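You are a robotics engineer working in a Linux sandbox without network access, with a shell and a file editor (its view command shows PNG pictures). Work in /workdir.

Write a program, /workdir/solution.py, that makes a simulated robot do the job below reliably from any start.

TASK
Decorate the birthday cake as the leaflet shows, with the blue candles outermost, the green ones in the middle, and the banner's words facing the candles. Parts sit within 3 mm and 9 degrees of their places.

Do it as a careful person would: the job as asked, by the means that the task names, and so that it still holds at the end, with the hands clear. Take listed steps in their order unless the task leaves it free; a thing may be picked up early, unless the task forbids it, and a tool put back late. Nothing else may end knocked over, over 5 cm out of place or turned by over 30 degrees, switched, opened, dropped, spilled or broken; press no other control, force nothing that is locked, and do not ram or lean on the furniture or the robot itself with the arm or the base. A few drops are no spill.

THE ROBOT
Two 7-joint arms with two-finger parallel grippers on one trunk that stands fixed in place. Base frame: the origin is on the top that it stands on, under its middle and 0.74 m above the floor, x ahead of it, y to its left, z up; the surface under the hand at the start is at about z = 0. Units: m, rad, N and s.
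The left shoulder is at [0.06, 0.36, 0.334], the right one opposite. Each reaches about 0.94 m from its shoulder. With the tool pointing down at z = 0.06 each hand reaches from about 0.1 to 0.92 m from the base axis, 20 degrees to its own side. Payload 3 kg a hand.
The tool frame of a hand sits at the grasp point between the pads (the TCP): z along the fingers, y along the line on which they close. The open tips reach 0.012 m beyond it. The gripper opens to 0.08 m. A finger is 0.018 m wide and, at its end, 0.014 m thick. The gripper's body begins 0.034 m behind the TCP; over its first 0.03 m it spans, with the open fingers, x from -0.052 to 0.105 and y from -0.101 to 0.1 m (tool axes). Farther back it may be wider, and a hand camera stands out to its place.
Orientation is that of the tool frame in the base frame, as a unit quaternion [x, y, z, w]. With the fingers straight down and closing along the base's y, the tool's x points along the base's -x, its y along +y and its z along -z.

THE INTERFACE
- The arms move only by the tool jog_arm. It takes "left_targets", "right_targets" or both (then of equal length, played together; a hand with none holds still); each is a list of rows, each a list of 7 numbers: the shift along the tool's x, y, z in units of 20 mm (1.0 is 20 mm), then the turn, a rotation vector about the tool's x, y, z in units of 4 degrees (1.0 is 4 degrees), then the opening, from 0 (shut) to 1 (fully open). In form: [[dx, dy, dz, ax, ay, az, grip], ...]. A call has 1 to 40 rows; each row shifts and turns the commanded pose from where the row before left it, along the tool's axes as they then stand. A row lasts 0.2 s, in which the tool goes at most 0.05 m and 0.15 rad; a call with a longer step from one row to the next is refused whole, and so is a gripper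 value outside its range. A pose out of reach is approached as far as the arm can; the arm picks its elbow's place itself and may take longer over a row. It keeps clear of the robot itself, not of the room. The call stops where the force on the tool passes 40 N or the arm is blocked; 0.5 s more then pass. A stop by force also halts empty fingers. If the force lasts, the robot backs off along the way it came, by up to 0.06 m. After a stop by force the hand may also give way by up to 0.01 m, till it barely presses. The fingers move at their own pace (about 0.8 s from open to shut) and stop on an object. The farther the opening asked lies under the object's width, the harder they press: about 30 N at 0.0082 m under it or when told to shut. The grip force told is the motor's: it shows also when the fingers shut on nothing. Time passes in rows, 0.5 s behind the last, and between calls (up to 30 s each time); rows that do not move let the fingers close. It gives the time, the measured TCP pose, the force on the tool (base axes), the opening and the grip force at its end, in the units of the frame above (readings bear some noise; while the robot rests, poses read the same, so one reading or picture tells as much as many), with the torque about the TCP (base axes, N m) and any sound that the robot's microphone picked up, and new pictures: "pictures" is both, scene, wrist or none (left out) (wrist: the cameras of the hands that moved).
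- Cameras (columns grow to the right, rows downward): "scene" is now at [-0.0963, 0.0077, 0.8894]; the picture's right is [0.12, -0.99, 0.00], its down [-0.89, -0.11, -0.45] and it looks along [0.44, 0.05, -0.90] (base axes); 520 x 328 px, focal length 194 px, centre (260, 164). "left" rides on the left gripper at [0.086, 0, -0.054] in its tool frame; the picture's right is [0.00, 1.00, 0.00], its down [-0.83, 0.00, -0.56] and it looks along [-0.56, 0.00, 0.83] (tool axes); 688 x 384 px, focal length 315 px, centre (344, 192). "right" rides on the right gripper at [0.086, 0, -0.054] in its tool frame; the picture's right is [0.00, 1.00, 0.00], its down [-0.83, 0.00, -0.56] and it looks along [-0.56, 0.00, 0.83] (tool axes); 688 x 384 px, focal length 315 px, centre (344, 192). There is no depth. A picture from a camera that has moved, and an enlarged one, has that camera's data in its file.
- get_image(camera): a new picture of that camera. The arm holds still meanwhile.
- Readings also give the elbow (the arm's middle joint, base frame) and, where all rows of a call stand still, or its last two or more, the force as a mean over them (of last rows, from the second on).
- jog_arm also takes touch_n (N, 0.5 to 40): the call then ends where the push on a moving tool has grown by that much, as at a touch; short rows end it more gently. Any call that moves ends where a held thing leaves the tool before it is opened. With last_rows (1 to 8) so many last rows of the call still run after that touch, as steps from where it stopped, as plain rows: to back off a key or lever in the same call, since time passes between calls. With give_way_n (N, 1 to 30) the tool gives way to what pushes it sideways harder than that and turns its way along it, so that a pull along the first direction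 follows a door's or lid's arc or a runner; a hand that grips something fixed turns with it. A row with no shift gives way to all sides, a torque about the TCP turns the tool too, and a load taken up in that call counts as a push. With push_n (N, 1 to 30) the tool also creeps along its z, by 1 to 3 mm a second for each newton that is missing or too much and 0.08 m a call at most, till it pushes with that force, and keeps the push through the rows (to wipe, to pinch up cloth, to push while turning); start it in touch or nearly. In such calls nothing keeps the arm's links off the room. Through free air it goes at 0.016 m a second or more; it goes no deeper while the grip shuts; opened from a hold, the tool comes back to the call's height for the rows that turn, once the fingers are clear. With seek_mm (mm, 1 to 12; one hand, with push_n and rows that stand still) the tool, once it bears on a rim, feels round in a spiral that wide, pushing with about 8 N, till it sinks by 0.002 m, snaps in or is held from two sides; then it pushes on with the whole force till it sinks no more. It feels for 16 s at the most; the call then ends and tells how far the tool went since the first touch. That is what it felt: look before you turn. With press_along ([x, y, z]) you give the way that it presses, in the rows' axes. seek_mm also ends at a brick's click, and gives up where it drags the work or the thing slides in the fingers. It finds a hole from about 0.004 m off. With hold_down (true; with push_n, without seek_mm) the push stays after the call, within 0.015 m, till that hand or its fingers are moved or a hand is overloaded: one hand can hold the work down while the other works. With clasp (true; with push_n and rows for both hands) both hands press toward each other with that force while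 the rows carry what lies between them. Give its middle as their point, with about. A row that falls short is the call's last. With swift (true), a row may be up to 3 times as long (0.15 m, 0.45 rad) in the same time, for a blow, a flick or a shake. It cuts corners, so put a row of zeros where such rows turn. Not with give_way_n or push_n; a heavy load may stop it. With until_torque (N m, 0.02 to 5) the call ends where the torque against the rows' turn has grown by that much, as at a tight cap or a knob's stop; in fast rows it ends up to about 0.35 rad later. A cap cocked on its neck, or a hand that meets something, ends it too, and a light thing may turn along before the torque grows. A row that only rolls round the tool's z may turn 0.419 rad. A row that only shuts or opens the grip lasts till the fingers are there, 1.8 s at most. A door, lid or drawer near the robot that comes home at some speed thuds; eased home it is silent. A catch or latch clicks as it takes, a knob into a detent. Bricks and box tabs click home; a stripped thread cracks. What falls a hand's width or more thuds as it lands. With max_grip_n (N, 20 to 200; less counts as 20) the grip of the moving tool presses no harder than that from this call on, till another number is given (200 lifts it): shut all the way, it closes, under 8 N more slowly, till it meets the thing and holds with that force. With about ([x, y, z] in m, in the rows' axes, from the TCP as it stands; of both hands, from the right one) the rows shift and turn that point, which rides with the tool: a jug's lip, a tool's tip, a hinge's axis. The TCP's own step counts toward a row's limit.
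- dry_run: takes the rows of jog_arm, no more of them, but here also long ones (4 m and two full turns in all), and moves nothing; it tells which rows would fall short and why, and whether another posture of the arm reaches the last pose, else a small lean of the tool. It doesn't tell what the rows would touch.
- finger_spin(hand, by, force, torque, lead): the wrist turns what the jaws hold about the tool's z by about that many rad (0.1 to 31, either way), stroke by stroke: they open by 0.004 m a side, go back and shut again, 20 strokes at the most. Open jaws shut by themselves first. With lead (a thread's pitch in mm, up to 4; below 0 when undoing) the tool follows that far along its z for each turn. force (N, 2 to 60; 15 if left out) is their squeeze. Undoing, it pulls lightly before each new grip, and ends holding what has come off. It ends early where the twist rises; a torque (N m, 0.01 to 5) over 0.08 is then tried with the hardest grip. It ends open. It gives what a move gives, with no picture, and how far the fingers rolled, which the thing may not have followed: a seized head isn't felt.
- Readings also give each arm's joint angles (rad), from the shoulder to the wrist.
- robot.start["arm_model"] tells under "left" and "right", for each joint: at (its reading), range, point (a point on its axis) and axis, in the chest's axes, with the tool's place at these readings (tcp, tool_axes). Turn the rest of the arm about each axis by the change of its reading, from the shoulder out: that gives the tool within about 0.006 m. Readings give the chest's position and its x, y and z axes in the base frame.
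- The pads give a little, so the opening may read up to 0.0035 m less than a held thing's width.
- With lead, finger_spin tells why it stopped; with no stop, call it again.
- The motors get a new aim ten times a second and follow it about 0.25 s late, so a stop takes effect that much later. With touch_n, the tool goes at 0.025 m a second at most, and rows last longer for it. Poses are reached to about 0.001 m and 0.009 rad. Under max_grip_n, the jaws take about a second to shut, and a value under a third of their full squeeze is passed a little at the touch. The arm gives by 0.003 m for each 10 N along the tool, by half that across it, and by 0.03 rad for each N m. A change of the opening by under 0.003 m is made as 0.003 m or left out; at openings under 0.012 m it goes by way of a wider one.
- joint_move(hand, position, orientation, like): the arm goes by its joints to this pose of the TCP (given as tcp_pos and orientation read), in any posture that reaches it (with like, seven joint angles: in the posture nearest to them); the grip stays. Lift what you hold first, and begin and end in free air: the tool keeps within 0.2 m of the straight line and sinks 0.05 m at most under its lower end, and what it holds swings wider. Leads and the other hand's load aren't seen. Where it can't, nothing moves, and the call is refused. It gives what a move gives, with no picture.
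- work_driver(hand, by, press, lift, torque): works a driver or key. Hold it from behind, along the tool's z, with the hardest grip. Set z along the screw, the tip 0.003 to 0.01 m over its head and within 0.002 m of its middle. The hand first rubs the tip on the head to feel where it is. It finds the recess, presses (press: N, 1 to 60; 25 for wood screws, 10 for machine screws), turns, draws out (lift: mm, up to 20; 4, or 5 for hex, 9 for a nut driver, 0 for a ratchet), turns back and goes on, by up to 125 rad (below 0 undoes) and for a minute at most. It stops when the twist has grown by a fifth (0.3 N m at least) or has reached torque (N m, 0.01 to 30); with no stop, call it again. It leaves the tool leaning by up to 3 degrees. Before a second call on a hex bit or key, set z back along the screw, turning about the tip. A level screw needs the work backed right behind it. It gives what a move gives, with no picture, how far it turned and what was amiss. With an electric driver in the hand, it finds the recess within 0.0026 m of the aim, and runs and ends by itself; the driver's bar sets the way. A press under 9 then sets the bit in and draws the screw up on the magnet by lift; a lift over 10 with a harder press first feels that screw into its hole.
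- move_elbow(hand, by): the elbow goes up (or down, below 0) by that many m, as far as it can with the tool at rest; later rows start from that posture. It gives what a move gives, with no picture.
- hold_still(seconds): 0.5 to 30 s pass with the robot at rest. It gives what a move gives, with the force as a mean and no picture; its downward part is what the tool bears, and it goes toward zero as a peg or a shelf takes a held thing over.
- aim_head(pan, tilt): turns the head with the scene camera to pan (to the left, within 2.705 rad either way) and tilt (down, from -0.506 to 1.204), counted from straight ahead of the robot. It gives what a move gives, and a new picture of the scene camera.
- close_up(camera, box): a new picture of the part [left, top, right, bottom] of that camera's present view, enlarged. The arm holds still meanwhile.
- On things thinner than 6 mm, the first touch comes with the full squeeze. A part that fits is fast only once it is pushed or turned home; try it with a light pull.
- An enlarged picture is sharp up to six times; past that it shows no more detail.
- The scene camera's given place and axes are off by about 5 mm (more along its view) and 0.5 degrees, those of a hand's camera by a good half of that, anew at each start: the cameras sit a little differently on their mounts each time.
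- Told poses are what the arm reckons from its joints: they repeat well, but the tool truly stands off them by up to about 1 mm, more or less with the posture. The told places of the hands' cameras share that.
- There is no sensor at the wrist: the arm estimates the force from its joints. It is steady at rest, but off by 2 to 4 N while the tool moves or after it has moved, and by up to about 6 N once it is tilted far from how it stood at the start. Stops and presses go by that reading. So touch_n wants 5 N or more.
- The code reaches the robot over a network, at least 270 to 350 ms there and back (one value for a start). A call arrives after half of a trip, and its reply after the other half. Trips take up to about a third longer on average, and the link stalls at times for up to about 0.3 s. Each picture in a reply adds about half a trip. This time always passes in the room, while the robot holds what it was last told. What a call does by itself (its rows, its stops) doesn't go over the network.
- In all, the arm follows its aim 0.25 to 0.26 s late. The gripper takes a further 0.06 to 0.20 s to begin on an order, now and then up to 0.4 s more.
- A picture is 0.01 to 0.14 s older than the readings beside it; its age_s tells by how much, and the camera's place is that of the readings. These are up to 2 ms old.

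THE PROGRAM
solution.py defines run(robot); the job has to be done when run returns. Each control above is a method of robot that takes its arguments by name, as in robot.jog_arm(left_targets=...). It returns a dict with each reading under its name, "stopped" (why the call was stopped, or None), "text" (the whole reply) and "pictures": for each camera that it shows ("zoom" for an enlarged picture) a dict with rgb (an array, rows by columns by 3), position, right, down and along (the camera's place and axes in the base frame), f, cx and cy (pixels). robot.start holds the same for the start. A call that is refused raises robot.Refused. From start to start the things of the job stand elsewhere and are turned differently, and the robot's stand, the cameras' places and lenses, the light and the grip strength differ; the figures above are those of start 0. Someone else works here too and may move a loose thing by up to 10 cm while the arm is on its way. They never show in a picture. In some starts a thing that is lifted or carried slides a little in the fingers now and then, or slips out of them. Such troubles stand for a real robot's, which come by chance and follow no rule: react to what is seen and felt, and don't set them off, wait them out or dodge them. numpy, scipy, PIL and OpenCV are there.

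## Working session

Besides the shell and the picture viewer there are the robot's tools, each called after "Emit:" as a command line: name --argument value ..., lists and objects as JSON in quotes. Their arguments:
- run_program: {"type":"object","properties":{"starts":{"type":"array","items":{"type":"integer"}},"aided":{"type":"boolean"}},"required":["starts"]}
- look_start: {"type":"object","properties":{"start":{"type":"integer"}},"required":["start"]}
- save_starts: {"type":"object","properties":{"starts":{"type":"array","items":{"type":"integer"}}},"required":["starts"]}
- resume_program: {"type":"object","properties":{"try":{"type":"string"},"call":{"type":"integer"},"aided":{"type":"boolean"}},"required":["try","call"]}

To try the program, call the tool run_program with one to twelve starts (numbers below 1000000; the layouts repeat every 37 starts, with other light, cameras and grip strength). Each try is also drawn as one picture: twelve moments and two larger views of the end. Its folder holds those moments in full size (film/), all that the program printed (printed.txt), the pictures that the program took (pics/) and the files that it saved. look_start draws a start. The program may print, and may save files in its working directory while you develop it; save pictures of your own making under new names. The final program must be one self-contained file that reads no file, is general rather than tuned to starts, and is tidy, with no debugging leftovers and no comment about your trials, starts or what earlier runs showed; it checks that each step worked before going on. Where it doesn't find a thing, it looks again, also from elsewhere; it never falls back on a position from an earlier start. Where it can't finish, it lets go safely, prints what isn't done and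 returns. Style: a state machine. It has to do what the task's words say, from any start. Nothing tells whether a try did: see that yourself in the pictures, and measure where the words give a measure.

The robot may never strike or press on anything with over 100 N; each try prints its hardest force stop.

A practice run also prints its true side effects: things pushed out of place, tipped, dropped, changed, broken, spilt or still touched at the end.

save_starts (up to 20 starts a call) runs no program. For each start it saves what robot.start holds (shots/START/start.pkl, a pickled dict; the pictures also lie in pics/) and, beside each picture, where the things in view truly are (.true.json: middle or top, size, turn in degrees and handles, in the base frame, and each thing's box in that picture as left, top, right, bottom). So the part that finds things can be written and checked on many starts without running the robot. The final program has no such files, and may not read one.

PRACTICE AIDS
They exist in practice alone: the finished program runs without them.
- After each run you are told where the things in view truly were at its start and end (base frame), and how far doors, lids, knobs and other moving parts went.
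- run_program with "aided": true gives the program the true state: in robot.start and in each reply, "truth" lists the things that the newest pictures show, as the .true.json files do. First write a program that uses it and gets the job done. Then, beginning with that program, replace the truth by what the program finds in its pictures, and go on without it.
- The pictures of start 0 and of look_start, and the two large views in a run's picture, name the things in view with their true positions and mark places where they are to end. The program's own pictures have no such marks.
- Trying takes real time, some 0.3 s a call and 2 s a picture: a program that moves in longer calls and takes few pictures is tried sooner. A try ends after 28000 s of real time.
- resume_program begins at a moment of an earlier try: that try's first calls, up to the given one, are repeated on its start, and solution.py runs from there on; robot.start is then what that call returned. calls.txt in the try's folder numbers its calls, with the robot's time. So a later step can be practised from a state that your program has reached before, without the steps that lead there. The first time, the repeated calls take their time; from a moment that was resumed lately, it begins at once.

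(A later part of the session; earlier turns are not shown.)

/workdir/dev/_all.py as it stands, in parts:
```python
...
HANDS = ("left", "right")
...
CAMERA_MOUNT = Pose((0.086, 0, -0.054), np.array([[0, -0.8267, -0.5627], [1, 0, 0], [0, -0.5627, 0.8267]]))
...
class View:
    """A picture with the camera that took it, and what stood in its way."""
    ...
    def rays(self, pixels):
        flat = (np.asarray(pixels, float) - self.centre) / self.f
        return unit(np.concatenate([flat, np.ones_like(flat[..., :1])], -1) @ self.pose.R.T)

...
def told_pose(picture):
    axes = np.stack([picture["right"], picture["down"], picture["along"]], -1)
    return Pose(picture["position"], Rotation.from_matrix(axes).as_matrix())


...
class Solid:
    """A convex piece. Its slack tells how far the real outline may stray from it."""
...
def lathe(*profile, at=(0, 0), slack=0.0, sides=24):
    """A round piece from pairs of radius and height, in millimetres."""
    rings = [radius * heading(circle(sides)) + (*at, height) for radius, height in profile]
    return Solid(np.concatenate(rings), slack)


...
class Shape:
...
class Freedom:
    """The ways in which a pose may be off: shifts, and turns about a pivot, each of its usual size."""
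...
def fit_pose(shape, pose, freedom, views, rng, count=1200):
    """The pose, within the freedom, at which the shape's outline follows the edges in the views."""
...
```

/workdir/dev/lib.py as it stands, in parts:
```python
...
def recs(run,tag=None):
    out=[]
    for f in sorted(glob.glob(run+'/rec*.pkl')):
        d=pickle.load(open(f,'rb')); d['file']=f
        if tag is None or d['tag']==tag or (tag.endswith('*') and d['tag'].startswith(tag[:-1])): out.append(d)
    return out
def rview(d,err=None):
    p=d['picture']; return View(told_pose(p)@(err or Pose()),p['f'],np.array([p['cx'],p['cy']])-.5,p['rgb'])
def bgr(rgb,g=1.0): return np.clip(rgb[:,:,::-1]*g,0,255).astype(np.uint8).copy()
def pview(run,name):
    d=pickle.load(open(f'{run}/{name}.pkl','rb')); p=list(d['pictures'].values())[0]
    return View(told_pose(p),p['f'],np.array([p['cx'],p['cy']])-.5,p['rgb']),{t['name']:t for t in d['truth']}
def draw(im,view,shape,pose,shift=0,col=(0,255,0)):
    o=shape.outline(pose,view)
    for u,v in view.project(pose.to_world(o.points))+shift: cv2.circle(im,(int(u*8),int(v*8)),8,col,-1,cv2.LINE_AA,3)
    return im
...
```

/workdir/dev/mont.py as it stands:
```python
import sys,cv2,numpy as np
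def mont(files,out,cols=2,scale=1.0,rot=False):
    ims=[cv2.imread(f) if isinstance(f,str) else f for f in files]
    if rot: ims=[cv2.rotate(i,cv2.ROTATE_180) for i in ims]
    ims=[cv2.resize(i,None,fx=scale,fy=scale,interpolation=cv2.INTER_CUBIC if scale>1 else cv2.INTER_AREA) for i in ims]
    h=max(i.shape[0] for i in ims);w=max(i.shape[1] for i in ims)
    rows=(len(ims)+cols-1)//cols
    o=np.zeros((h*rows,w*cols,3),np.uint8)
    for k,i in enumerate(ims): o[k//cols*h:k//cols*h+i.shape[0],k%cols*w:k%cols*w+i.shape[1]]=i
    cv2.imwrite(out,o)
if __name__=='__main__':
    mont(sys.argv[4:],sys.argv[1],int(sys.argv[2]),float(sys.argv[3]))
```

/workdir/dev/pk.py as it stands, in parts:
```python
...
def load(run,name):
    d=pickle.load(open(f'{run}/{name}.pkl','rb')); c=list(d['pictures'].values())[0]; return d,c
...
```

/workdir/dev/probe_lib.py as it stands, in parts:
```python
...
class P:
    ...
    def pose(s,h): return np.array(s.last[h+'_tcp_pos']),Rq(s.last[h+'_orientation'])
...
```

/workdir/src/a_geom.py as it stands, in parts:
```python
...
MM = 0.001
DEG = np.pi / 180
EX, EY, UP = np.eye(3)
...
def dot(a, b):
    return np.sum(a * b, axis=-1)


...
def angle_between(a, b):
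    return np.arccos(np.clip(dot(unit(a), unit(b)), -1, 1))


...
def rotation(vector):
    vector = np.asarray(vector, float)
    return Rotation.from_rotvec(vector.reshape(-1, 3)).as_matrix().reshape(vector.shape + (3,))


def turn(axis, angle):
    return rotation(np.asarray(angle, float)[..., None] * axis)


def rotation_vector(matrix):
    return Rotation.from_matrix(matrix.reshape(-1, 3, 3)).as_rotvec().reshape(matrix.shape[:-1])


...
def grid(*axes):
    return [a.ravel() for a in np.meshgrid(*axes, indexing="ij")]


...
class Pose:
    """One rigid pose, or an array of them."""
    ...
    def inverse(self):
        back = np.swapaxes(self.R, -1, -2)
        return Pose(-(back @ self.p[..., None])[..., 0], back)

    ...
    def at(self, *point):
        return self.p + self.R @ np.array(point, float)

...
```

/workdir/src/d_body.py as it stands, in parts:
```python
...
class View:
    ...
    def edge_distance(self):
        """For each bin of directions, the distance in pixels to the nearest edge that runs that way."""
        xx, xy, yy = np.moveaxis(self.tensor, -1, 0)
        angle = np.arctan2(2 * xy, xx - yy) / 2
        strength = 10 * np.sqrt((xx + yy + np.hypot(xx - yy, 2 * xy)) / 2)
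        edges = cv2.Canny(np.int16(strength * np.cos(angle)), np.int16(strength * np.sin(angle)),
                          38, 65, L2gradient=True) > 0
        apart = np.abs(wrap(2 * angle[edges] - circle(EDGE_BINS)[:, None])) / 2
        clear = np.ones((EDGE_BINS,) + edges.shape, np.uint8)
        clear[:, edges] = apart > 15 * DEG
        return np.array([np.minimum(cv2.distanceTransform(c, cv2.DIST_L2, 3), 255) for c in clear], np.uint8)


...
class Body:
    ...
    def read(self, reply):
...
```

View /workdir/v/a.png

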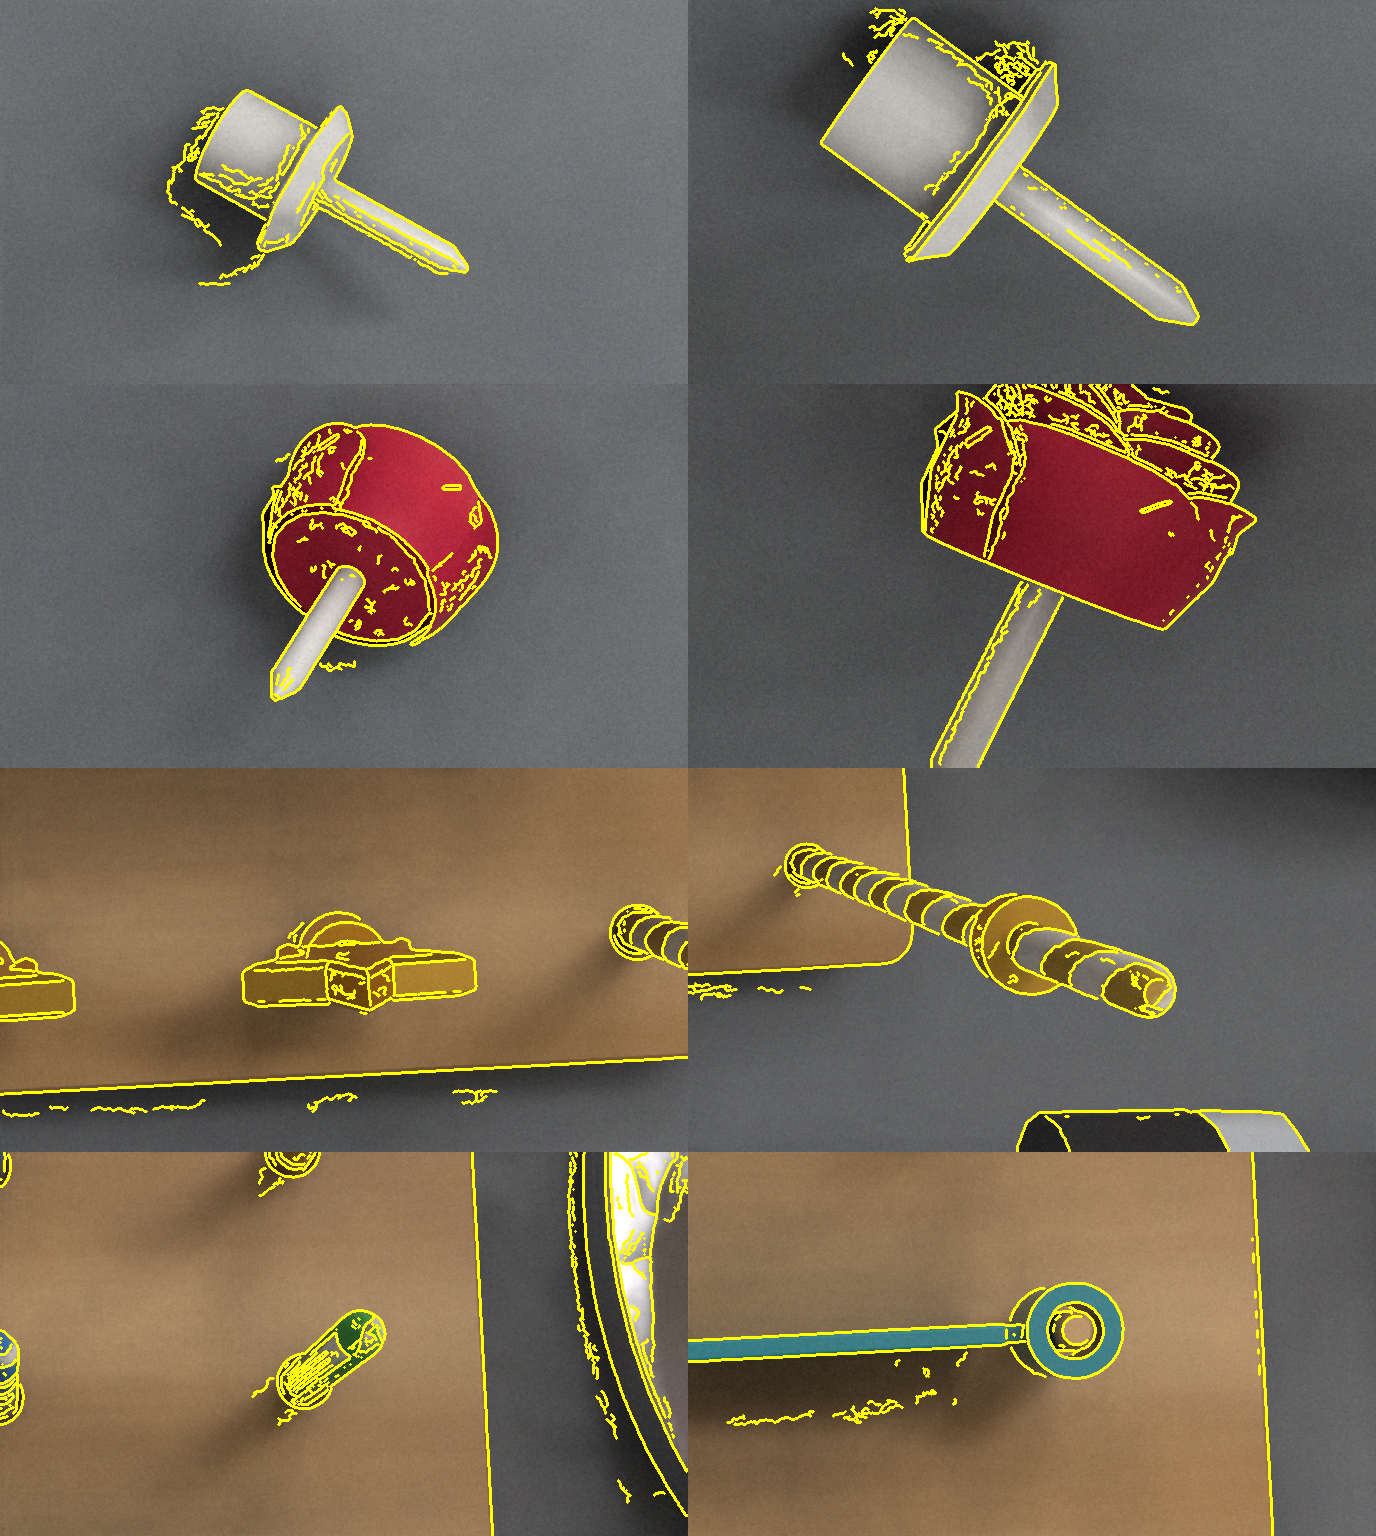

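```bash
cd /workdir && python3 - <<'E'
s=open('src/d_body.py').read()
s=s.replace("""                          38, 65, L2gradient=True) > 0
""","""                          38, 65, L2gradient=True) > 0
        edges &= strength > 1.2 * cv2.GaussianBlur(strength, (0, 0), 3) + 15
""")
open('src/d_body.py','w').write(s)
E
cat > dev/t_fit.py <<'E'
import sys; sys.path.insert(0,'/workdir/dev')
from lib import *
rng=np.random.default_rng(0)
SPIKE=lathe((.6,0),(2,3.6),(2,22.5))
HOLDER=Shape(SPIKE,lathe((8,22),(10.6,24.4),(10.6,25),slack=.5),lathe((7,24.5),(7,37)))
ROSE=Shape(SPIKE,lathe((12,22),(13.2,28),(13,34),(9,39),(3,42),slack=1.0))
ims=[]
def axis_pose(c,yaw,tilt,h):
    R=turn(UP,yaw*DEG)@turn(EY,tilt*DEG)
    return Pose(np.array(c)-R[:,2]*h,R)
for names,shape,c,tilt,h in ((('h_top','h_s'),HOLDER,[0.514, 0.323, 0.013],111,.0185),(('r_top','r_s'),ROSE,[0.169, 0.238, 0.02],143,.021)):
    views=[pview('/workdir/runs/004_start1',n)[0] for n in names]
    for v in views: v.doubt=.002
    best=None
    for yaw in range(0,360,30):
        P=axis_pose(c,yaw,tilt,h); fr=Freedom(np.array(c),np.diag([3,3,1.5])*MM,[UP*12*DEG,P.y*3*DEG])
        t=time.time(); f=fit_pose(shape,P,fr,views,rng); print(yaw,np.round(f.support,2),np.round(f.seen),round(f.strain,1),'%.2f'%(time.time()-t))
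        if best is None or f.quality>best.quality: best=f
    print(best.pose.at(0,0,h),angle_between(best.pose.z,UP)/DEG,best.shifts)
    for v,s in zip(views,best.shifts): ims.append(draw(bgr(v.rgb,1.2),v,shape,best.pose,s))
mont(ims,'/workdir/v/a.png',2)
E
python3 dev/t_fit.py
```

```text
0 [0.19 0.22] [119.  91.] 1.7 0.18
30 [0.19 0.15] [118.  91.] 2.2 0.07
60 [0.24 0.13] [116. 116.] 2.2 0.07
90 [0.18 0.21] [119. 124.] 2.1 0.07
120 [0.23 0.24] [121. 114.] 2.0 0.07
150 [0.27 0.28] [121.  90.] 2.4 0.07
180 [0.17 0.32] [124.  93.] 2.6 0.07
210 [0.92 0.97] [123. 114.] 2.5 0.07
240 [0.92 0.97] [123. 114.] 0.5 0.07
270 [0.92 0.97] [123. 114.] 2.6 0.07
300 [0.22 0.27] [123. 116.] 2.4 0.07
330 [0.28 0.29] [121.  99.] 2.9 0.07
[0.5152 0.3229 0.0134] 110.7606920337384 [[-2.7077  2.5317]
 [ 1.8126  1.9663]]
0 [0. 0.] [0. 0.] 0.0 0.11
30 [0. 0.] [0. 0.] 0.0 0.01
60 [0. 0.] [0. 0.] 0.0 0.01
90 [0. 0.] [0. 0.] 0.0 0.01
120 [0. 0.] [0. 0.] 0.0 0.01
150 [0. 0.] [0. 0.] 0.0 0.01
180 [0. 0.] [0. 0.] 0.0 0.02
210 [0. 0.] [0. 0.] 0.0 0.02
240 [0. 0.] [0. 0.] 0.0 0.01
270 [0. 0.] [0. 0.] 0.0 0.01
300 [0. 0.] [0. 0.] 0.0 0.01
330 [0. 0.] [0. 0.] 0.0 0.01
[0.169 0.238 0.02 ] 143.0 [[0. 0.]
 [0. 0.]]
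```

View /workdir/v/a.png

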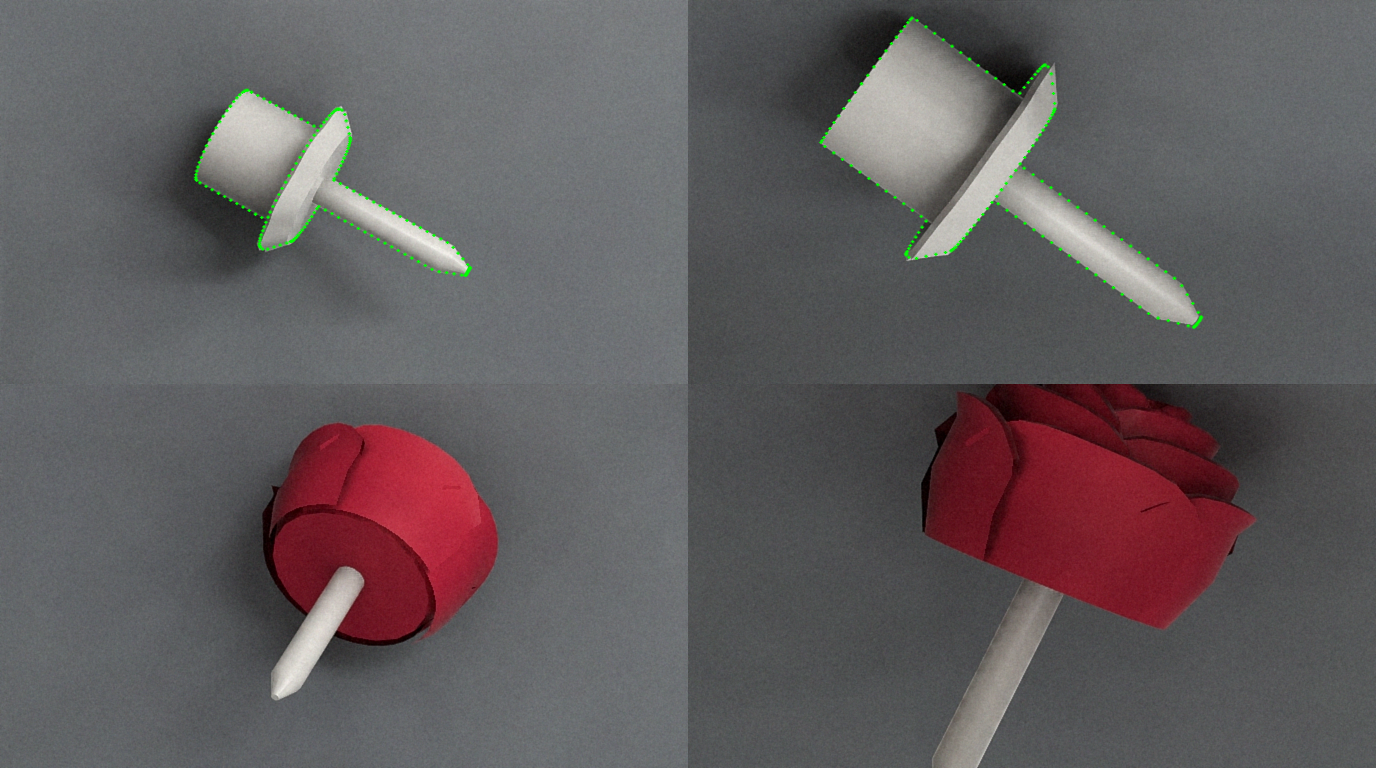

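```bash
cd /workdir && python3 - <<'E'
import json,glob,collections
for s in range(20):
    T={}
    for f in glob.glob(f'shots/{s}/pics/*.true.json'):
        for t in json.load(open(f))['things']: T[(t['name'],tuple(t['centre']))]=t
    g=lambda n:[(t['centre'][0],t['centre'][1],t['yaw']) for t in T.values() if t['name']==n]
    print(s,'cake',g('birthday cake'),'st',g('candle stand'),'rs',g('rose stand'),'lf',g('cake leaflet'),'rack',g('garden cookie rack'))
names=collections.Counter()
for f in glob.glob('shots/*/pics/*.true.json'):
    for t in json.load(open(f))['things']: names[(t['name'],tuple(t['size']))]+=1
print(names)
E
python3 dev/mont.py v/a.png 3 0.88 $(for s in 3 4 5 6 7 9 10 11 12 14 15 16; do echo shots/$s/pics/000_scene.png; done)
```

```text
0 cake [(0.351, 0.041, -91.0)] st [(0.308, -0.256, -97.0)] rs [] lf [(0.631, 0.039, -85.0)] rack []
1 cake [(0.323, -0.055, 92.0)] st [(0.334, -0.306, -87.0)] rs [(0.342, 0.203, -96.0)] lf [(0.578, -0.045, -88.0)] rack []
2 cake [(0.291, -0.04, 176.0)] st [(0.37, -0.321, -112.0)] rs [(0.357, 0.255, -90.0)] lf [(0.62, -0.048, -87.0)] rack []
3 cake [(0.302, 0.108, 95.0)] st [(0.377, -0.246, -76.0)] rs [] lf [(0.629, 0.016, -90.0)] rack []
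4 cake [(0.261, -0.261, 0.0)] st [(0.28, -0.541, -96.0)] rs [(0.357, 0.055, -90.0)] lf [(0.625, -0.265, -88.0)] rack []
5 cake [(0.306, -0.25, 97.0)] st [(0.253, -0.525, -97.0)] rs [(0.357, 0.055, -90.0)] lf [(0.593, -0.31, -82.0)] rack []
6 cake [(0.365, -0.339, -88.0)] st [] rs [] lf [] rack []
7 cake [(0.315, -0.048, -3.0)] st [(0.295, -0.335, -100.0)] rs [] lf [(0.641, -0.03, -90.0)] rack []
8 cake [(0.336, -0.157, -84.0)] st [(0.347, -0.42, -96.0)] rs [(0.357, 0.155, -90.0)] lf [(0.619, -0.151, -84.0)] rack []
9 cake [(0.353, 0.06, -92.0)] st [(0.338, -0.193, -94.0)] rs [(0.357, 0.355, -90.0)] lf [(0.636, 0.05, -86.0)] rack []
10 cake [(0.389, -0.209, -87.0)] st [(0.283, -0.531, -80.0)] rs [(0.357, 0.055, -90.0)] lf [(0.641, -0.23, -90.0)] rack []
11 cake [(0.393, -0.058, -90.0)] st [(0.418, -0.322, -86.0)] rs [(0.357, 0.255, -90.0)] lf [(0.647, -0.034, -91.0)] rack []
12 cake [(0.258, -0.209, 7.0)] st [(0.286, -0.514, -96.0)] rs [(0.357, 0.055, -90.0)] lf [(0.644, -0.273, -90.0)] rack []
13 cake [(0.365, -0.099, -99.0)] st [(0.314, -0.402, -86.0)] rs [(0.357, 0.205, -90.0)] lf [(0.645, -0.071, -91.0)] rack []
14 cake [(0.399, -0.069, -90.0)] st [(0.359, -0.389, -79.0)] rs [(0.357, 0.205, -90.0)] lf [(0.648, -0.049, -89.0)] rack []
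15 cake [(0.386, -0.118, 179.0)] st [(0.333, -0.429, -96.0)] rs [] lf [] rack []
16 cake [] st [] rs [] lf [] rack []
17 cake [(0.362, -0.047, 105.0)] st [(0.333, -0.345, -107.0)] rs [(0.357, 0.255, -90.0)] lf [(0.635, -0.105, -90.0)] rack []
18 cake [(0.364, -0.314, -90.0)] st [(0.248, -0.619, -126.0)] rs [(0.357, -0.045, -90.0)] lf [(0.634, -0.437, -86.0)] rack []
19 cake [(0.257, -0.149, 175.0)] st [] rs [] lf [] rack []
Counter({('sugar rose', (0.029, 0.029, 0.042)): 156, ('candle holder', (0.022, 0.022, 0.037)): 93, ('striped banner post', (0.012, 0.012, 0.15)): 93, ('gold star', (0.032, 0.012, 0.038)): 63, ('birthday cake', (0.25, 0.25, 0.094)): 57, ('birthday banner', (0.134, 0.014, 0.028)): 54, ('candle stand', (0.19, 0.18, 0.051)): 51, ('cake leaflet', (0.42, 0.193, 0.265)): 48, ('rose stand', (0.19, 0.17, 0.03)): 39, ('green candle', (0.008, 0.008, 0.074)): 21, ('blue candle', (0.008, 0.008, 0.074)): 18, ('yellow candle', (0.008, 0.008, 0.074)): 18, ('candy cane', (0.03, 0.008, 0.077)): 6})
```

View /workdir/v/a.png

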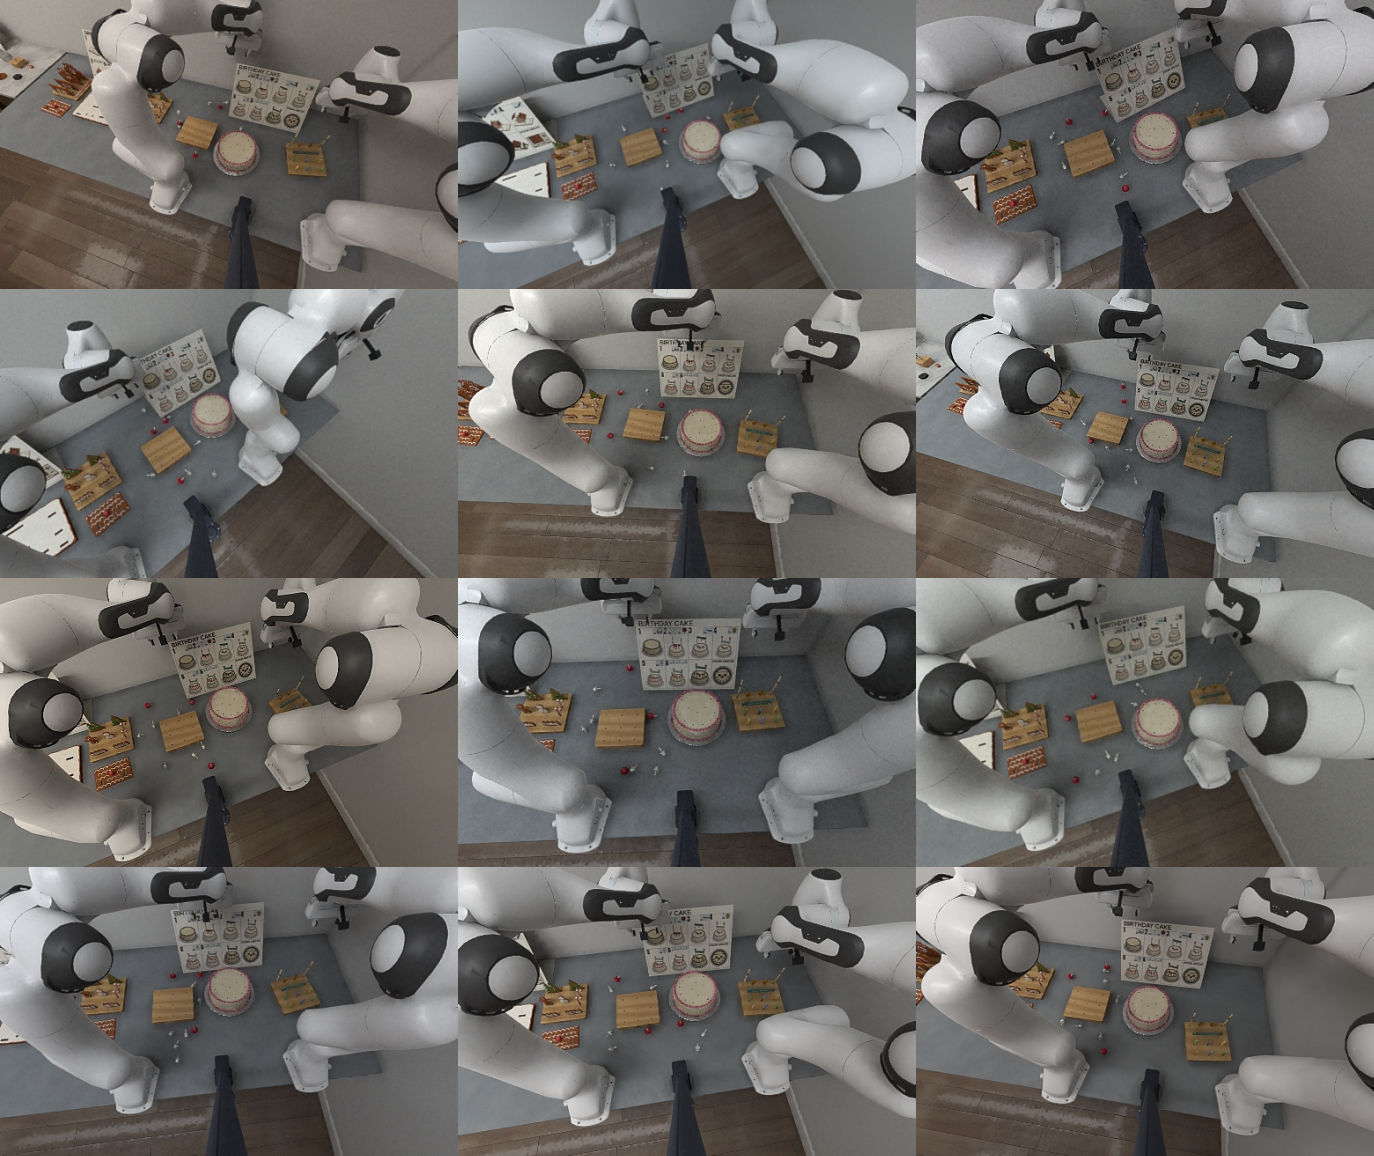

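```bash
cd /workdir && python3 - <<'E'
import sys; sys.path.insert(0,'/workdir/dev')
from lib import *
for s in range(0,20,2):
    st=pickle.load(open(f'shots/{s}/start.pkl','rb'))
    out=[]
    for h in HANDS:
        T=Pose(st[h+'_tcp_pos'],Rotation.from_quat(st[h+'_orientation']).as_matrix()); p=st['pictures'][h]
        M=CAMERA_MOUNT.inverse()@T.inverse()@told_pose(p); out+= [np.round(M.p*1e3,1),np.round(rotation_vector(M.R)/DEG,2),round(p['f'],1),p['rgb'].shape[:2],st[h+'_opening']]
    print(s,*out,round(st['pictures']['scene']['f'],1))
ims=[]
for s in (2,8,13):
    for d in recs(f'runs/005_start{s}','fingers'):
        if d['picture']['f']>400: ims.append(bgr(d['picture']['rgb'],1.4)); 
print(d['picture']['f'],d['picture']['cx'],d['picture']['cy'],d['opening'])
mont(ims,'v/a.png',4,0.5)
cv2.imwrite('v/b.png',cv2.resize(np.clip(ims[1].astype(float)*1.5,0,255).astype(np.uint8),None,fx=2,fy=2,interpolation=cv2.INTER_CUBIC))
E
```

```text
0 [-0.9  0.5 -0.2] [ 0.11 -0.04  0.11] 314.8 (384, 688) 0.08 [-0.2 -0.4  0.3] [0.04 0.03 0.03] 314.8 (384, 688) 0.08 193.7
2 [ 0.2  1.1 -0.2] [0.03 0.09 0.02] 314.8 (384, 688) 0.0801 [ 0.1 -0.1  0.3] [0.04 0.09 0.08] 314.8 (384, 688) 0.0801 240.3
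4 [ 1.1 -0.3 -0.7] [ 0.02  0.03 -0.07] 314.8 (384, 688) 0.0799 [0.5 0.  0.5] [ 0.02 -0.01  0.04] 314.8 (384, 688) 0.0799 198.6
6 [ 0.7 -0.2 -0.8] [ 0.06 -0.02 -0.  ] 314.8 (384, 688) 0.08 [ 0.5  0.  -0. ] [-0.04 -0.05  0.08] 314.8 (384, 688) 0.08 217.2
8 [ 1.3  0.  -0.2] [-0.04 -0.    0.06] 314.8 (384, 688) 0.08 [ 0.2 -0.5  0.6] [-0.09  0.02 -0.01] 314.8 (384, 688) 0.08 223.7
10 [ 0.3 -0.5 -0.8] [ 0.04  0.01 -0.02] 314.8 (384, 688) 0.0801 [ 0.2 -0.6  0.1] [ 0.01 -0.01  0.  ] 314.8 (384, 688) 0.0801 217.7
12 [-1.  -0.1 -0.6] [-0.    0.02 -0.09] 314.8 (384, 688) 0.08 [-0.4 -0.4 -0.1] [ 0.06 -0.01 -0.  ] 314.8 (384, 688) 0.08 229.8
14 [-0.2  0.2  0.2] [0.03 0.04 0.04] 314.8 (384, 688) 0.08 [-0.6  0.1  0.3] [0.03 0.06 0.  ] 314.8 (384, 688) 0.08 231.5
16 [-0.3  0.6  0.2] [0.1  0.03 0.04] 314.8 (384, 688) 0.08 [-0.5 -0.1  0.4] [ 0.11 -0.    0.05] 314.8 (384, 688) 0.08 232.4
18 [-0.9  0.3 -0.2] [0.07 0.02 0.03] 314.8 (384, 688) 0.0799 [-0.5 -0.5  0.2] [ 0.08  0.01 -0.03] 314.8 (384, 688) 0.0799 206.1
974.7 -108.1 -210.6 {'left': 0.08, 'right': 0.08}
```

View /workdir/v/a.png

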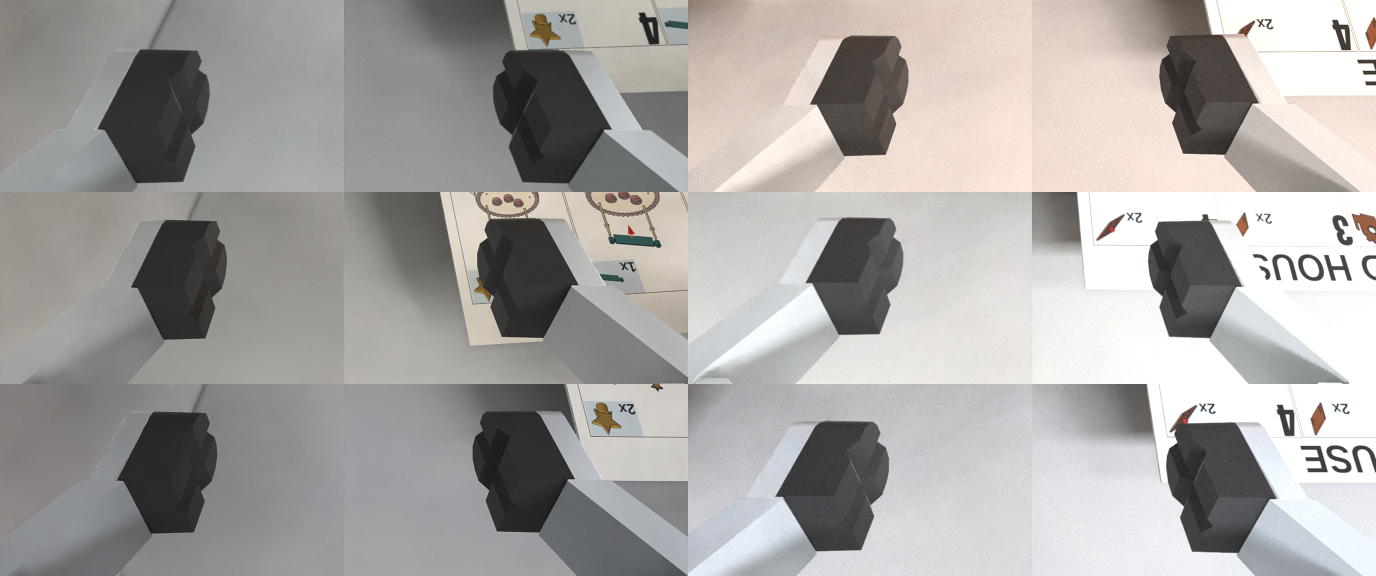

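View /workdir/v/b.png

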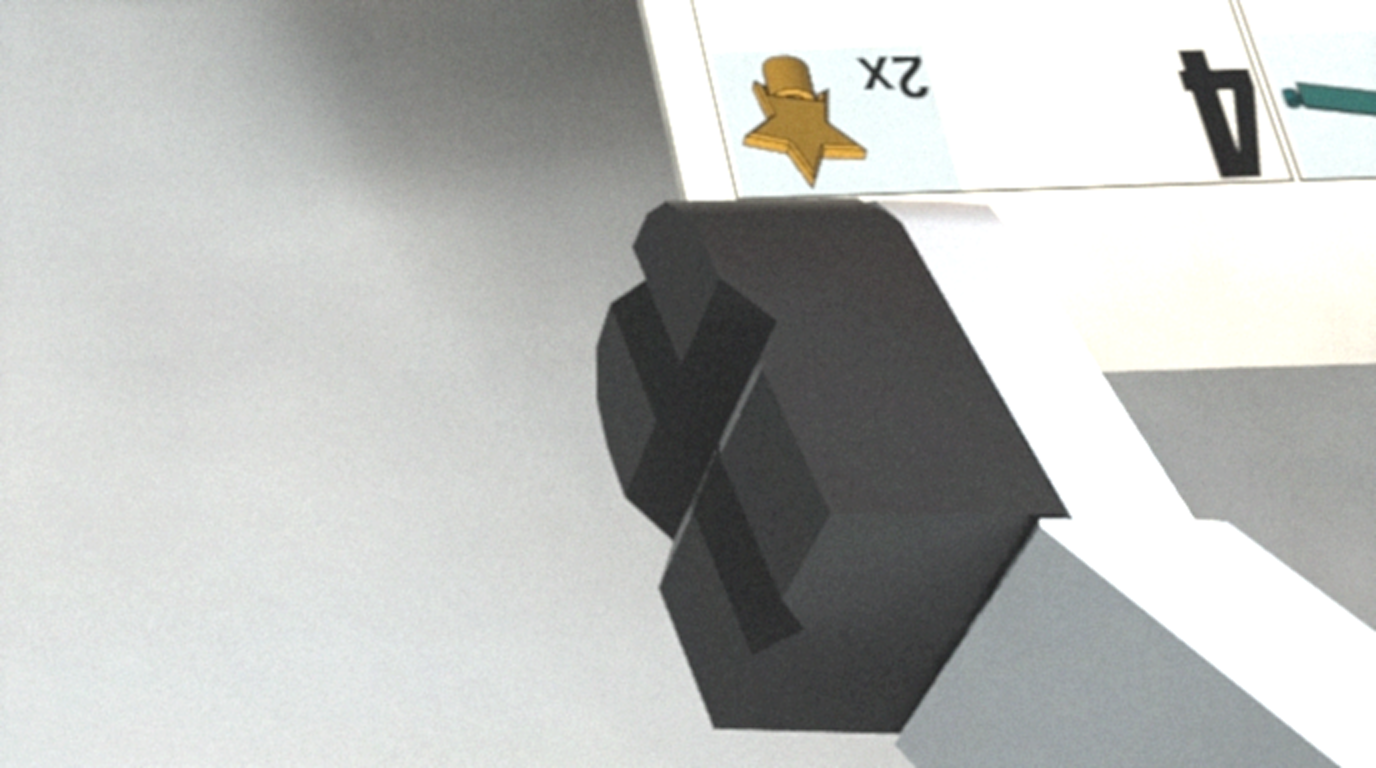

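```bash
cd /workdir && cat > dev/t_pad.py <<'E'
import sys; sys.path.insert(0,'/workdir/dev')
from lib import *
def ba(s,h):
    x=pickle.load(open(f'dev/ba{s}.pkl','rb')); i=HANDS.index(h); return Pose(x[i*6:i*6+3],rotation(x[i*6+3:i*6+6]))
d=recs('runs/005_start2','fingers')[2]; v=rview(d); v.pose=CAMERA_MOUNT@ba(2,'right')
def hit(uv,ax,val):
    r=v.rays(np.array(uv)/2-.25); return np.round((v.pose.p+r*(val*MM-v.pose.p[ax])/r[ax])/MM,2)
for uv in [(668,202),(650,211),(633,246),(647,281),(612,304),(596,350),(597,398),(626,496),(660,587),(715,727),(830,512),(718,279),(764,372)]: print(uv,hit(uv,1,40))
x9=hit((830,512),1,40)[0]
for uv in [(875,203),(905,225),(1070,517),(776,320),(1195,518),(993,208)]: print(uv,hit(uv,0,x9))
print(hit((900,731),2,hit((715,727),1,40)[2]))
E
python3 dev/t_pad.py
```

```text
(668, 202) [ 8.22 40.    9.61]
(650, 211) [ 6.29 40.   10.6 ]
(633, 246) [ 3.31 40.   10.84]
(647, 281) [ 3.22 40.    8.91]
(612, 304) [-1.14 40.   10.72]
(596, 350) [-4.77 40.   10.58]
(597, 398) [-6.7  40.    9.12]
(626, 496) [-7.6  40.    4.38]
(660, 587) [-7.63 40.   -0.15]
(715, 727) [-7.42 40.   -6.6 ]
(830, 512) [ 9.72 40.   -6.51]
(718, 279) [ 9.43 40.    4.52]
(764, 372) [ 9.65 40.   -0.25]
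(875, 203) [ 9.72 48.72  8.37]
(905, 225) [ 9.72 49.53  7.16]
(1070, 517) [ 9.72 49.47 -6.73]
(776, 320) [ 9.72 41.54  2.22]
(1195, 518) [ 9.72 54.42 -6.78]
(993, 208) [ 9.72 54.04  8.09]
[-7.81 48.43 -6.6 ]
```

```bash
cd /workdir && cat > dev/t_pad2.py <<'E'
import sys; sys.path.insert(0,'/workdir/dev')
from lib import *
from scipy.optimize import minimize
def ba(s,h):
    x=pickle.load(open(f'dev/ba{s}.pkl','rb')); i=HANDS.index(h); return Pose(x[i*6:i*6+3],rotation(x[i*6+3:i*6+6]))
def pads(w=8.7,z0=-5.8,z1=11.7,t=9.2,g=2.3,r=4.5):
    zg=(z0+z1)/2
    arc=[(w-r+r*np.cos(a),z1-r+r*np.sin(a)) for a in np.linspace(0,np.pi/2,4)]
    solids=[]
    for side in (1,-1):
        solids.append(Solid([(s*x,side*y,z) for s in (1,-1) for y in (41.8,40+t) for x,z in arc+[(w,z0)]]))
        for s in (1,-1):
            solids.append(Solid([(s*x,side*40,z) for x,z in arc+[(g,z1),(g,zg+g),(w,zg+g)]]+[(s*x,side*42,z) for x,z in arc+[(0,z1),(0,zg),(w,zg)]]))
            solids.append(Solid([(s*x,side*40,z) for x in (g,w) for z in (z0,zg-g)]+[(s*x,side*42,z) for x in (0,w) for z in (z0,zg)]))
    return Shape(*solids,step=.5*MM)
rng=np.random.default_rng(0)
data=[]
for s in (2,8,13):
    R=recs(f'runs/005_start{s}','fingers')
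    for k in (0,3):
        vs=[rview(d) for d in R[k+1:k+3]]
        for v in vs: v.pose=CAMERA_MOUNT; v.doubt=1e-5
        data.append((s,R[k]['camera'],vs))
fr=Freedom(CAMERA_MOUNT.p,CAMERA_MOUNT.R.T*np.array([2,2,4])[:,None]*MM,np.eye(3)*.25*DEG)
ims=[];D=[]
sh=pads()
for s,h,vs in data:
    f=fit_pose(sh,Pose(),fr,vs,rng); E=CAMERA_MOUNT.inverse()@f.pose.inverse()@CAMERA_MOUNT; B=ba(s,h)
    tcp=(CAMERA_MOUNT@B@E.inverse()@CAMERA_MOUNT.inverse()).p; D.append(tcp)
    print(s,h,np.round(f.support,2),np.round(E.p/MM,1),np.round(rotation_vector(E.R)/DEG,2),'| BA',np.round(B.p/MM,1),np.round(rotation_vector(B.R)/DEG,2),'tcp by BA',np.round(tcp/MM,2))
    ims+=[draw(bgr(v.rgb,1.4),v,sh,f.pose) for v in vs]
print(np.mean(D,0)/MM,np.std(D,0)/MM)
mont(ims[:4],'v/a.png',2)
E
python3 dev/t_pad2.py
```

```text
2 right [0.73 0.7 ] [-1.8 -0.1  4.9] [0.29 0.01 0.06] | BA [-1.9 -1.   4.5] [-0.01  0.13  0.02] tcp by BA [ 0.68  0.08 -0.32]
2 left [0.69 0.74] [-0.7 -0.1 -4. ] [ 0.2  -0.    0.13] | BA [-0.8 -0.9 -1.6] [0.06 0.   0.17] tcp by BA [-0.9  -0.18  2.27]
8 right [0.73 0.7 ] [-2.   1.4 -4.2] [ 0.15 -0.02  0.24] | BA [-2.1  0.9 -3.7] [0.04 0.   0.  ] tcp by BA [0.01 0.08 0.56]
8 left [0.72 0.74] [ 1.1  0.9 -5.9] [ 0.13 -0.09 -0.35] | BA [ 0.8 -0.  -5.8] [ 0.04 -0.13 -0.07] tcp by BA [ 0.61 -0.55  0.47]
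13 right [0.74 0.72] [-0.5  1.7 -2.6] [0.12 0.04 0.1 ] | BA [-0.6  1.7 -1.8] [0.09 0.03 0.21] tcp by BA [-0.47 -0.13  0.65]
13 left [0.7  0.71] [0.8 1.6 3.3] [ 0.28 -0.08 -0.1 ] | BA [0.8 0.8 4.9] [-0.07 -0.27  0.06] tcp by BA [-0.53 -0.4   1.33]
[-0.0993 -0.184   0.8276] [0.5909 0.2329 0.8043]
```

View /workdir/v/a.png

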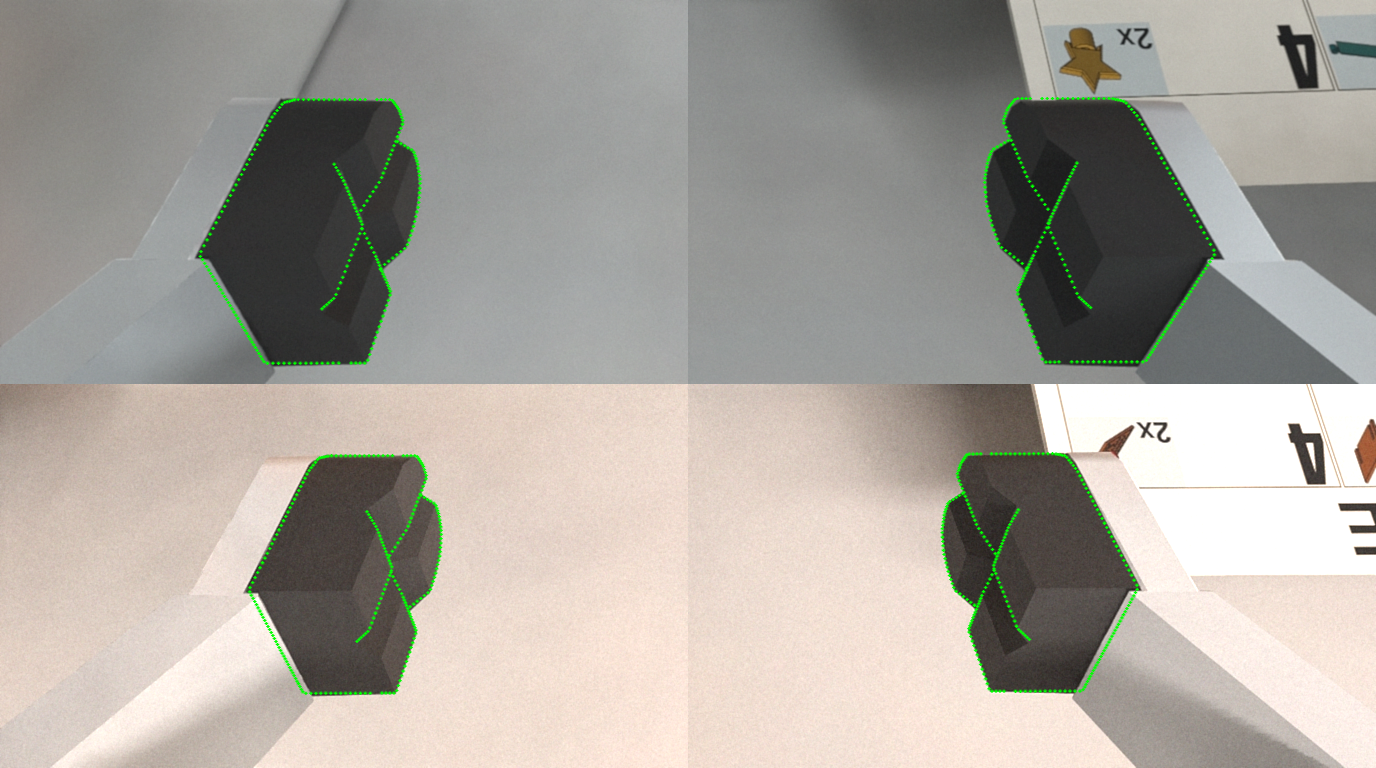

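```bash
cd /workdir && cat > dev/t_pad3.py <<'E'
import sys; sys.path.insert(0,'/workdir/dev')
from lib import *
def ba(s,h):
    x=pickle.load(open(f'dev/ba{s}.pkl','rb')); i=HANDS.index(h); return Pose(x[i*6:i*6+3],rotation(x[i*6+3:i*6+6]))
def pads(w=8.75,h=8.75,g=2.3,r=4.5,zg=2.9):
    arc=[(w-r+r*np.cos(a),h-r+r*np.sin(a)) for a in np.linspace(0,np.pi/2,4)]
    solids=[]
    for side,s,e in zip(*grid((1,-1),(1,-1),(1,-1))):
        corner=arc if e>0 else [(w,h)]
        solids.append(Solid([(s*x,side*y,zg+e*z) for y,k in ((40,g),(42,0),(46,0)) for x,z in corner+[(k,h),(k,k),(w,k)]]))
    return Shape(*solids,step=.5*MM)
rng=np.random.default_rng(0)
data=[]
for s in (2,8,13):
    R=recs(f'runs/005_start{s}','fingers')
    for k in (0,3):
        vs=[rview(d) for d in R[k+1:k+3]]
        for v in vs: v.pose=CAMERA_MOUNT; v.doubt=1e-5
        data.append((s,R[k]['camera'],vs))
fr=Freedom(CAMERA_MOUNT.p,CAMERA_MOUNT.R.T*np.array([2,2,4])[:,None]*MM,[CAMERA_MOUNT.z*.25*DEG])
def ev(show=0,**k):
    sh=pads(**k); q=[];D=[]; ims=[]
    for s,h,vs in data:
        f=fit_pose(sh,Pose(),fr,vs,rng); E=CAMERA_MOUNT.inverse()@f.pose.inverse()@CAMERA_MOUNT; B=ba(s,h)
        D.append((CAMERA_MOUNT@B@E.inverse()@CAMERA_MOUNT.inverse()).p); q.append(np.dot(f.support,f.seen))
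        if show: print(np.round(E.p/MM,1),np.round(B.p/MM,1),f.quality); ims+=[draw(bgr(v.rgb,1.4),v,sh,f.pose) for v in vs]
    print(k,round(np.mean(q),1),np.round(np.mean(D,0)/MM,2),np.round(np.std(D,0)/MM,2))
    if show: mont(ims[:4],'v/a.png',2)
ev()
for k,vals in dict(w=(8.5,9,9.25),h=(8.5,9,9.25),g=(2,2.6),r=(3.5,4,5)).items():
    for x in vals: ev(**{k:x})
ev(1)
sh=pads(); Es=[]
for s in range(20):
    st=pickle.load(open(f'shots/{s}/start.pkl','rb'))
    for h in HANDS:
        p=st['pictures'][h]; v=View(CAMERA_MOUNT,p['f'],np.array([p['cx'],p['cy']])-.5,p['rgb']); v.doubt=1e-5
        f=fit_pose(sh,Pose(),fr,[v],rng); Es.append([*(CAMERA_MOUNT.inverse()@f.pose.inverse()@CAMERA_MOUNT).p/MM,f.quality])
Es=np.array(Es); print(Es.mean(0),Es.std(0),Es.min(0),Es.max(0))
E
python3 dev/t_pad3.py
```

```text
{} 130.2 [-0.28 -0.17  0.9 ] [0.6  0.23 0.84]
{'w': 8.5} 126.2 [-0.34 -0.17  0.91] [0.59 0.23 0.83]
{'w': 9} 126.2 [-0.24 -0.17  0.89] [0.61 0.23 0.84]
{'w': 9.25} 114.2 [-0.17 -0.17  0.92] [0.61 0.24 0.84]
{'h': 8.5} 118.2 [-0.28 -0.17  0.95] [0.61 0.23 0.85]
{'h': 9} 122.6 [-0.29 -0.17  0.91] [0.61 0.24 0.85]
{'h': 9.25} 109.2 [-0.28 -0.19  0.81] [0.61 0.24 0.83]
{'g': 2} 132.2 [-0.06 -0.16  0.75] [0.59 0.23 0.82]
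{'g': 2.6} 118.5 [-0.52 -0.17  1.06] [0.61 0.24 0.85]
{'r': 3.5} 123.0 [-0.32 -0.17  0.84] [0.61 0.24 0.83]
{'r': 4} 128.0 [-0.32 -0.17  0.85] [0.61 0.23 0.84]
{'r': 5} 127.2 [-0.25 -0.17  0.95] [0.61 0.23 0.85]
[-1.9 -0.7  5.2] [-1.9 -1.   4.5] 0.6698642274831176
[-0.7 -0.6 -4.1] [-0.8 -0.9 -1.6] 0.6793597280765697
[-2.   1.  -4.3] [-2.1  0.9 -3.7] 0.6712483537010232
[ 0.9  0.6 -6. ] [ 0.8 -0.  -5.8] 0.6907667642914044
[-0.5  1.4 -2.7] [-0.6  1.7 -1.8] 0.7085867487125642
[0.6 1.1 3.4] [0.8 0.8 4.9] 0.6657565307094692
{} 130.2 [-0.28 -0.17  0.89] [0.6  0.23 0.84]
[0.2717 0.5226 0.2237 0.5523] [1.442  1.4593 3.3376 0.0611] [-2.5154 -4.1531 -5.9984  0.4243] [4.061  2.7955 7.4741 0.6297]
```

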